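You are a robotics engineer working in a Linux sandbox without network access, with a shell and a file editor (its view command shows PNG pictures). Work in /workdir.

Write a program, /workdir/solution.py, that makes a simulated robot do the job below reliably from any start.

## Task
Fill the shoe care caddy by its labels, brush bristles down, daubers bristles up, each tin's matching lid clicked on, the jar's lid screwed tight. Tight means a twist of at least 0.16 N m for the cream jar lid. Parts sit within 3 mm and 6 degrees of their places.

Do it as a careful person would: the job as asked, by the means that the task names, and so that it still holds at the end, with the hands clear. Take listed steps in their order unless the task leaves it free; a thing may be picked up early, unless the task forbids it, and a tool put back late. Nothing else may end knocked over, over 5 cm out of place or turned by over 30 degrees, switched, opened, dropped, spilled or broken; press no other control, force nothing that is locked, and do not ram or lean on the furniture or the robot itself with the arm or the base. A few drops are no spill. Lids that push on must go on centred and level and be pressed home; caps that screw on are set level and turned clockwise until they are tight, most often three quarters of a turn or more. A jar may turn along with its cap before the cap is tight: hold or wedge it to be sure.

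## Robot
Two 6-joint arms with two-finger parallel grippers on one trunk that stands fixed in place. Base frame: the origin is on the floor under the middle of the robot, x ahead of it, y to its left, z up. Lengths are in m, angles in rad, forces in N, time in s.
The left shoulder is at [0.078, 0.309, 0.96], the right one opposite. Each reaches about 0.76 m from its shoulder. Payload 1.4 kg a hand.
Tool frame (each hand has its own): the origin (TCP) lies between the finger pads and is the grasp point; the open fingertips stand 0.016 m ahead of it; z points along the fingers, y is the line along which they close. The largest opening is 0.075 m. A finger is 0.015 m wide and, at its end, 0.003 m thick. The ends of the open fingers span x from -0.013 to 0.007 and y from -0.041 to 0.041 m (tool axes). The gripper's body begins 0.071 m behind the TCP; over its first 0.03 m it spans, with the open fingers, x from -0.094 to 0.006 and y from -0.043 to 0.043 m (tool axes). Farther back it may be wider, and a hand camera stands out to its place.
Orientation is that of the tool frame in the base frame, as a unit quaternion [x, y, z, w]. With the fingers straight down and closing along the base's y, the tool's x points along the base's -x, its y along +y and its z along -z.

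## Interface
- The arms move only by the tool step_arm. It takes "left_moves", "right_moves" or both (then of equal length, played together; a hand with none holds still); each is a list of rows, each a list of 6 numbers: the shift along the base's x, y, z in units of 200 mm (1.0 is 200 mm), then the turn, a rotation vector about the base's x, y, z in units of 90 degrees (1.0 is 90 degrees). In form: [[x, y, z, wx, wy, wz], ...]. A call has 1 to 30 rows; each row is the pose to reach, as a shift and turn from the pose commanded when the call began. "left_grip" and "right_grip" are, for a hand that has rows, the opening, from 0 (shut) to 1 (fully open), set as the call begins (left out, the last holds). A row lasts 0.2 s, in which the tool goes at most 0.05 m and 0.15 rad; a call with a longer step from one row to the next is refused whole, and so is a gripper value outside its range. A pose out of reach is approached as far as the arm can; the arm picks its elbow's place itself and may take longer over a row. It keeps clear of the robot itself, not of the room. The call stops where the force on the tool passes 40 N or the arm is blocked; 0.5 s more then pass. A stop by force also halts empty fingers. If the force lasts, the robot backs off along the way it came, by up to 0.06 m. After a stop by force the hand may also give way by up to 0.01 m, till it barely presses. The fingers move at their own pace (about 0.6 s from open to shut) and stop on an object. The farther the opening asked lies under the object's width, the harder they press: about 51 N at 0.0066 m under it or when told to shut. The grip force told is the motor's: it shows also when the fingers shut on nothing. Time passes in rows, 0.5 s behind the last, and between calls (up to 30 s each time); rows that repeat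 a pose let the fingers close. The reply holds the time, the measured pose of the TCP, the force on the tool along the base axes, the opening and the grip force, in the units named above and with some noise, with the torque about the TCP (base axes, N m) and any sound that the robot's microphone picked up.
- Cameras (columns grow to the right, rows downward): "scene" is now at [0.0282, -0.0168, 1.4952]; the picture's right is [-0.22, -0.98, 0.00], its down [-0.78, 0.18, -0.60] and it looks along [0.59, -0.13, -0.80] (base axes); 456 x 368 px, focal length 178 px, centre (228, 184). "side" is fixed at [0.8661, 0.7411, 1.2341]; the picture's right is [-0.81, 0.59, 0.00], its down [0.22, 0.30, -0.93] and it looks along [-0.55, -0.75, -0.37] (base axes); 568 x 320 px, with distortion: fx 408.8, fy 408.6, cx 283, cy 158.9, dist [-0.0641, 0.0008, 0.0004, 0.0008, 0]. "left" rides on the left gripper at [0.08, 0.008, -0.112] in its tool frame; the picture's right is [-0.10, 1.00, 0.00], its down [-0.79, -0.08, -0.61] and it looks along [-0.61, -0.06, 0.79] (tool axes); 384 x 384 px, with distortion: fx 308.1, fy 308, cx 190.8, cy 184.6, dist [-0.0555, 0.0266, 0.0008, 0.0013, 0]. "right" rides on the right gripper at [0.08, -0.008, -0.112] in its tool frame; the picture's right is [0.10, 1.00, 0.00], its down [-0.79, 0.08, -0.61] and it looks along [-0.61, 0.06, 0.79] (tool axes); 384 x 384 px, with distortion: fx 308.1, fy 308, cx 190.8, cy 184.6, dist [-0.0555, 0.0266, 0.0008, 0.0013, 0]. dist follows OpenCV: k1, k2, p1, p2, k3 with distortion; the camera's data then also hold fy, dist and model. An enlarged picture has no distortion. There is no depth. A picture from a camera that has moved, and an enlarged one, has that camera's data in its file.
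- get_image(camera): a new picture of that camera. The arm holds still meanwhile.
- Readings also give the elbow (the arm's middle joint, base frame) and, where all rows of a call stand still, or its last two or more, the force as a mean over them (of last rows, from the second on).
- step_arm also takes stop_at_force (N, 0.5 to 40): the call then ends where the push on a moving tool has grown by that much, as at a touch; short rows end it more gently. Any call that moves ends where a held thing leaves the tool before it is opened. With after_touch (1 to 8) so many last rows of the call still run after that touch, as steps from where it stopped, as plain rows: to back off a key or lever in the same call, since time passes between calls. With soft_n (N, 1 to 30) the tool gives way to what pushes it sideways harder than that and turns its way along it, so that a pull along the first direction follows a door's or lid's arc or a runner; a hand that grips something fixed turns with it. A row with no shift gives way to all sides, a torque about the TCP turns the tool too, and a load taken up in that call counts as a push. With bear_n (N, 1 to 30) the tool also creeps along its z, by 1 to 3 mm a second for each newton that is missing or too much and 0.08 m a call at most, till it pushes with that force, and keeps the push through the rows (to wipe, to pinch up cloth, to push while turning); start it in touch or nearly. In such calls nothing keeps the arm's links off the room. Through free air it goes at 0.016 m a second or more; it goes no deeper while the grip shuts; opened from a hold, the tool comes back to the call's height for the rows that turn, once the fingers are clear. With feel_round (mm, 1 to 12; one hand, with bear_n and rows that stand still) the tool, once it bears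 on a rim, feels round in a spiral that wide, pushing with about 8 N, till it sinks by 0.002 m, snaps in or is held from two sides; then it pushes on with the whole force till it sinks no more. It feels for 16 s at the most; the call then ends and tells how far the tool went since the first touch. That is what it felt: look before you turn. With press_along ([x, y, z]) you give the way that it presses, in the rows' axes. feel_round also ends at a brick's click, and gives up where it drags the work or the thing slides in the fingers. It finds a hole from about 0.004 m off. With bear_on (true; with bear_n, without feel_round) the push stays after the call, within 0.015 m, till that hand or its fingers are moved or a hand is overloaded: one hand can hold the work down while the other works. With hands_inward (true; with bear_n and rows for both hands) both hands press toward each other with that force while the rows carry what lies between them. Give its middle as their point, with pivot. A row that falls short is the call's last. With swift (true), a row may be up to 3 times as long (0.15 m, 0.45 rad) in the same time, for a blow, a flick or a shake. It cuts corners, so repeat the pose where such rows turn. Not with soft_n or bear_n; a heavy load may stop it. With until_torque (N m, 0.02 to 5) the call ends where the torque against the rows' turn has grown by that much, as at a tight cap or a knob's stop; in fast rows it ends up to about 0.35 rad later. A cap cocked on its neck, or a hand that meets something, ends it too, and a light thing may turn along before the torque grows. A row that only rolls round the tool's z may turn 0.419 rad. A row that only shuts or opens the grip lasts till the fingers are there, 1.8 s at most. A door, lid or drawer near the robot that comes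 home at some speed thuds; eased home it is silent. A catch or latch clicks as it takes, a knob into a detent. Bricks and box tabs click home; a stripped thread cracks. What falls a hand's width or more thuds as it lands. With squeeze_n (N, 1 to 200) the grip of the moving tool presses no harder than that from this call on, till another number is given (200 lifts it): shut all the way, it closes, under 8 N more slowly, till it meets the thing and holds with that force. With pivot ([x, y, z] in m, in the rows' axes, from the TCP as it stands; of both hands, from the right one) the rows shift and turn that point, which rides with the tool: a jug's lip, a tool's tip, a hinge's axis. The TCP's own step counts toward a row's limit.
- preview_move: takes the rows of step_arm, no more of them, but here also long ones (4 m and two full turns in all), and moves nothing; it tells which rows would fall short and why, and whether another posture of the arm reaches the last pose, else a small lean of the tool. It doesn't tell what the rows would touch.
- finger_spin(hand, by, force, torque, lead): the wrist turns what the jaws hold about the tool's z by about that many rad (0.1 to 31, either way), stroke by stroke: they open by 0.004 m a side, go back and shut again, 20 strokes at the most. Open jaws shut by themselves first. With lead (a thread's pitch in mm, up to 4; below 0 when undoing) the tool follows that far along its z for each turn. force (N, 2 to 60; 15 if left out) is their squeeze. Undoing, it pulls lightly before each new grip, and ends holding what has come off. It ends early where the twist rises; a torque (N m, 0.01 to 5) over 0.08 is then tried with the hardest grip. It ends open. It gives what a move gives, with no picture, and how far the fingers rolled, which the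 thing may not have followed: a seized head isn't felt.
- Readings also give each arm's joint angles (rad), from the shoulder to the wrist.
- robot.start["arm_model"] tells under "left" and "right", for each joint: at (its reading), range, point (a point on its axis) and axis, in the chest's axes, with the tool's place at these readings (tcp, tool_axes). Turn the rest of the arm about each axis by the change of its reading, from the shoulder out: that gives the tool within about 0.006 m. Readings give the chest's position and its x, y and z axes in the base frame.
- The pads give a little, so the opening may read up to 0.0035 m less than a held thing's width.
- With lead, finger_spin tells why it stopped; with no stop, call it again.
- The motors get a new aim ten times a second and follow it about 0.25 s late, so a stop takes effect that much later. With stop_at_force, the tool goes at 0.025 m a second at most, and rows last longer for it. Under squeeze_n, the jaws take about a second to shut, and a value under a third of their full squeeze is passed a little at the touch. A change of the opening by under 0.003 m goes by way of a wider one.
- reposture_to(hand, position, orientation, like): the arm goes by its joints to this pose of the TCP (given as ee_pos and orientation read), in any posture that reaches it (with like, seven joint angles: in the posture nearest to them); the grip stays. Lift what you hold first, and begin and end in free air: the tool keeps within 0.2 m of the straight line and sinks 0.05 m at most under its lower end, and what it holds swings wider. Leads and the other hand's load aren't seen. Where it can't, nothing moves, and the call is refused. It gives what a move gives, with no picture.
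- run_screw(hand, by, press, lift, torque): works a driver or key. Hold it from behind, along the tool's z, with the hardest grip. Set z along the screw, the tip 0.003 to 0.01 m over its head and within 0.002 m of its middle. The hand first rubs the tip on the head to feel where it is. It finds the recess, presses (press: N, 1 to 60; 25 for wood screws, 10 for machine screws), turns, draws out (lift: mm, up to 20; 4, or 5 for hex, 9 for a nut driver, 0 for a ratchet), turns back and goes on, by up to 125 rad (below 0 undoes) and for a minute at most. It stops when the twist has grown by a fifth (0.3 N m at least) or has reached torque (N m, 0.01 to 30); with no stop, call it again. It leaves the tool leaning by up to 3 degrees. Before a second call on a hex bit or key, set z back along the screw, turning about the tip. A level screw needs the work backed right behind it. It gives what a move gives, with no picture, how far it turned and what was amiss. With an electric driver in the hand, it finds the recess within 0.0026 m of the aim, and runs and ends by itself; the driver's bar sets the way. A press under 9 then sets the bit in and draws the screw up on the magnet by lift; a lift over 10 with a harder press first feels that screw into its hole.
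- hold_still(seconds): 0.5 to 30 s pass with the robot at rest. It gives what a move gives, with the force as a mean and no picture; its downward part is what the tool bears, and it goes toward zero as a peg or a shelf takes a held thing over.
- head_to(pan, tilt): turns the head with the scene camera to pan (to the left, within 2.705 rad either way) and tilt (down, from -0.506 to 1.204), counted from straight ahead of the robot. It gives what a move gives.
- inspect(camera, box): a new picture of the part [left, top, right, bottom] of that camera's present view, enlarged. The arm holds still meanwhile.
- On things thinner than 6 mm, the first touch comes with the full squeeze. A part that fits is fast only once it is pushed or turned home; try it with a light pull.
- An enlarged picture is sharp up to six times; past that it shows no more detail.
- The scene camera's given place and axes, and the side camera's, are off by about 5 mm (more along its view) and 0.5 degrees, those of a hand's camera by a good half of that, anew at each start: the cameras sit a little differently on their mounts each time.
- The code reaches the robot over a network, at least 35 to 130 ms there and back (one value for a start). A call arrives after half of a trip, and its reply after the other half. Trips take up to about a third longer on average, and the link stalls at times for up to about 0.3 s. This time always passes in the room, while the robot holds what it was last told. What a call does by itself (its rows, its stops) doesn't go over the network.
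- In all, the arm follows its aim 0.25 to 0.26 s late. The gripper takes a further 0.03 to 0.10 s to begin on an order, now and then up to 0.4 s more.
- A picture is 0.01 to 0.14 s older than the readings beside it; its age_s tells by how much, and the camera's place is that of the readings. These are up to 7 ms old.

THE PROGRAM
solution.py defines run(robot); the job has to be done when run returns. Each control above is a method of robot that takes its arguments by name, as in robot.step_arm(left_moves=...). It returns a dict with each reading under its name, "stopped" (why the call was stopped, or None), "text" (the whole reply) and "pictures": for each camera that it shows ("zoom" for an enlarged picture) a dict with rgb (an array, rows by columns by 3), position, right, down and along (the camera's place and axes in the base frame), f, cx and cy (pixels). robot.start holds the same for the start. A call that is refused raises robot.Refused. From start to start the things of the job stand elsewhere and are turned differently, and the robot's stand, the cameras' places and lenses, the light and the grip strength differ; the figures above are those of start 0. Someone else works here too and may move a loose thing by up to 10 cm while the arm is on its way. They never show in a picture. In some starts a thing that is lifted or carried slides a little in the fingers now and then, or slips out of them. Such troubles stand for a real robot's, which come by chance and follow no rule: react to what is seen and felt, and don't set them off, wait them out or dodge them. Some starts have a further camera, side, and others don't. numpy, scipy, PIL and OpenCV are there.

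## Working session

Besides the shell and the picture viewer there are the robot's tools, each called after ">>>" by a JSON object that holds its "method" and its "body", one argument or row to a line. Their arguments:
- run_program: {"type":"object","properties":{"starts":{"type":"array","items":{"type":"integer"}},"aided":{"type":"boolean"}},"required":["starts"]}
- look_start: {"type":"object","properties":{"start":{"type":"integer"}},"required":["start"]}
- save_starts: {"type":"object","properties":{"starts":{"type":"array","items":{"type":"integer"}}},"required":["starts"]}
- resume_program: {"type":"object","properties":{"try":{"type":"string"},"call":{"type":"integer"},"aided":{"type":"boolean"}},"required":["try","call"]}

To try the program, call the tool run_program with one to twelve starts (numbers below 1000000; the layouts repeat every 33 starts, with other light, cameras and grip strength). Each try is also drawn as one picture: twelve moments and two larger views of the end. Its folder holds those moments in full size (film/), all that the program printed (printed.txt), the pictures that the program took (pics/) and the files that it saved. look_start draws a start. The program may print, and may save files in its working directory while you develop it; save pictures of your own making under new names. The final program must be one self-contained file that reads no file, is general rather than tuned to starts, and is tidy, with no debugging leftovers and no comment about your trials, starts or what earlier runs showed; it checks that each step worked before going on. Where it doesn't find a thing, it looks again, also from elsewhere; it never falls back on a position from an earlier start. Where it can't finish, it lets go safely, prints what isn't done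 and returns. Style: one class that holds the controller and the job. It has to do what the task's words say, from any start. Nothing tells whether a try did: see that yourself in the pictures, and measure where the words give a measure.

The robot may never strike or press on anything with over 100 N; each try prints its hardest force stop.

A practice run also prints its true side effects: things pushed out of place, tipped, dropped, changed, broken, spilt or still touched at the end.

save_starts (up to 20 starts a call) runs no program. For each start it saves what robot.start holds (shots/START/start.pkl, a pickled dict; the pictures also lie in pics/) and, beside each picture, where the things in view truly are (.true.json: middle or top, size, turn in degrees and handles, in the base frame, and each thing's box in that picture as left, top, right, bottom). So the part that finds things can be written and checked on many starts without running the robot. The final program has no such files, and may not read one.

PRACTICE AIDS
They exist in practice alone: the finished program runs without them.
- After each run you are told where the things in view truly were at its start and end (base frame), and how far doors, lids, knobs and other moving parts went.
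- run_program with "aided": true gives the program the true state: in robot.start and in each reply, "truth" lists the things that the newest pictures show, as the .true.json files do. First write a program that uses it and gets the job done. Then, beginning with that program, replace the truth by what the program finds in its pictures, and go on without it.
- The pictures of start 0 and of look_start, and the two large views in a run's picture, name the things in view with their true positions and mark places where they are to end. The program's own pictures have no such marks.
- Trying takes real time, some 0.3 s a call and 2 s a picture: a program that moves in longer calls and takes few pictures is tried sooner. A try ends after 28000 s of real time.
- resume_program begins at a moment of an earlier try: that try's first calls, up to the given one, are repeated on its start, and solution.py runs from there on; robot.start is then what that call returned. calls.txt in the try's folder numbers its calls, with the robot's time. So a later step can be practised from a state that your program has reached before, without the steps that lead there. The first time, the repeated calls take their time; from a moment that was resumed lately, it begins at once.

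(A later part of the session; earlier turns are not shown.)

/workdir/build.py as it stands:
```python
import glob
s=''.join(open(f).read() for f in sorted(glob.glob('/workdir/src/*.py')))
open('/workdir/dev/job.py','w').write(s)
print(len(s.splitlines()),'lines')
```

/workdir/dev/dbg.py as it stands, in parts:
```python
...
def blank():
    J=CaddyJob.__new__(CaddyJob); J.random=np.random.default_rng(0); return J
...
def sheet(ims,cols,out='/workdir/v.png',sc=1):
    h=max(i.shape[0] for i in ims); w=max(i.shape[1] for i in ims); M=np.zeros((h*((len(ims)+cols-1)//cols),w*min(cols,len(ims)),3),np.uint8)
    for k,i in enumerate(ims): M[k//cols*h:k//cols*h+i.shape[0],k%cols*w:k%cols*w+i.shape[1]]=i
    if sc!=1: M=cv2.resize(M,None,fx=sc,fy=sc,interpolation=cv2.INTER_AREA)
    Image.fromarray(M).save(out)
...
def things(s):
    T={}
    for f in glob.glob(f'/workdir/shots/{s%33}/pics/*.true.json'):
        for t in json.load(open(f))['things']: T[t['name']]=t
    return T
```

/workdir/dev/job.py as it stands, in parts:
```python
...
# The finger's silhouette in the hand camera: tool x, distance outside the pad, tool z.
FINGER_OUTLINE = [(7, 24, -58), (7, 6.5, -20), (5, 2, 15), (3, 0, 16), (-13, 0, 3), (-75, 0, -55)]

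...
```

View /workdir/v.png

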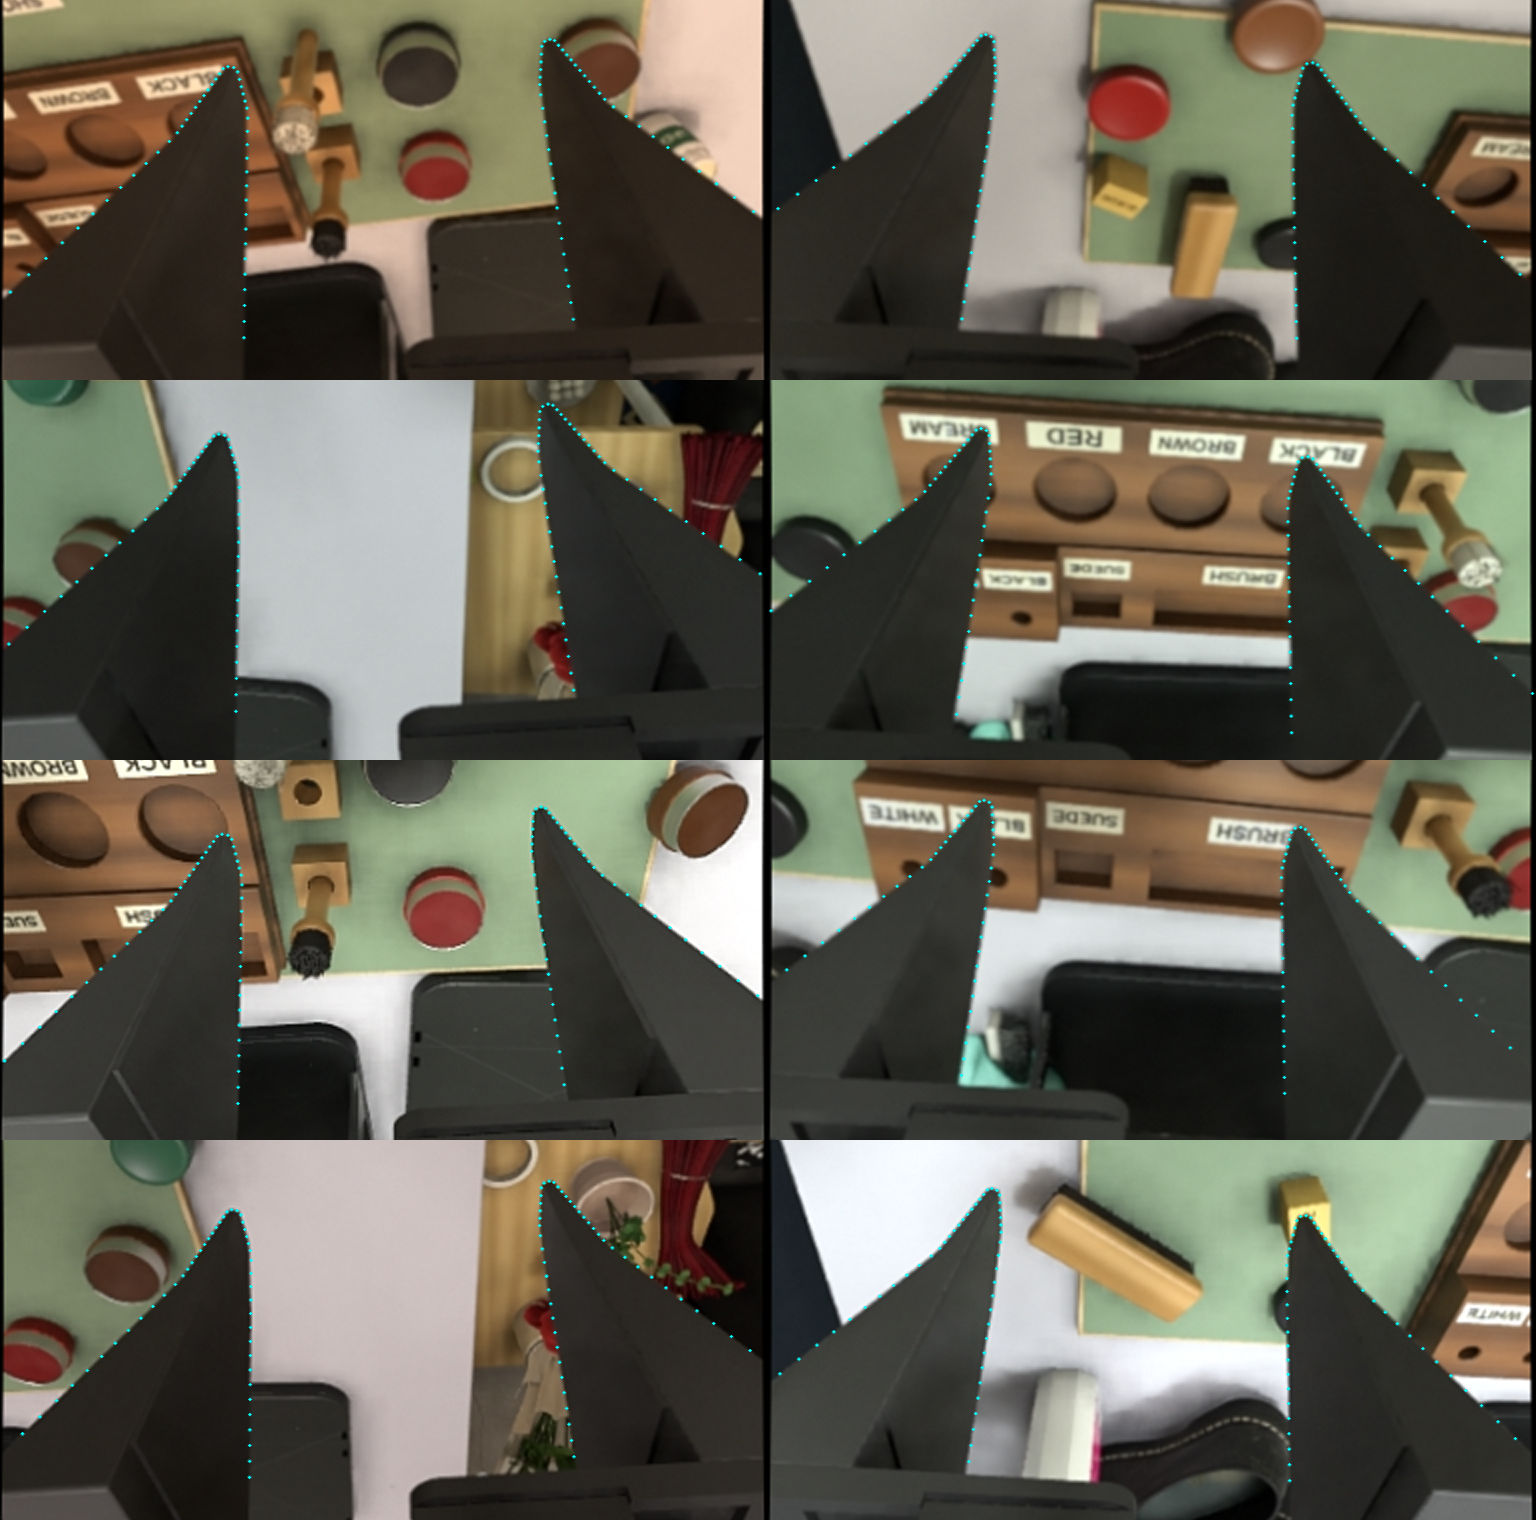

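```bash
cd /workdir
python - <<'E'
s=open('/workdir/src/b_tables.py').read()
s=s.replace("[(7, 24, -58), (7, 6.5, -20), (5, 2, 15), (3, 0, 16), (-13, 0, 3), (-75, 0, -55)]","[(7, 23.4, -54.2), (7, 6.7, -14.3), (7, 1.8, 12.8), (4.8, 0, 15.1), (-8, 0, 14.1), (-40.5, 0, -33.3)]")
open('/workdir/src/b_tables.py','w').write(s)
E
python build.py; cd dev; cat > t3.py <<'E'
from dbg import *
ims=[]
for s in (0,21,13):
    o=pickle.load(open(f'/workdir/runs/005_start{s}/survey.pkl','rb'))
    print([(round(p['f']),round(p['cx']),round(p['cy'])) for p in o['z']],o['full']['f'],o['full']['position'],o['full']['along'])
    ims+=[p['rgb'] for p in o['z']]
sheet(ims,3)
E
python t3.py
```

```text
417 lines
[(912, 425, 187), (910, 82, 215), (910, -255, 245)] 178.0 [ 0.03 -0.01  1.49] [ 0.54 -0.05 -0.84]
[(910, 548, 28), (908, 161, 65), (910, -209, 97)] 224.9 [ 0.03 -0.01  1.49] [ 0.54 -0.05 -0.84]
[(911, 639, 117), (911, 271, 149), (907, -82, 180)] 232.8 [ 0.03 -0.01  1.49] [ 0.54 -0.05 -0.84]
```

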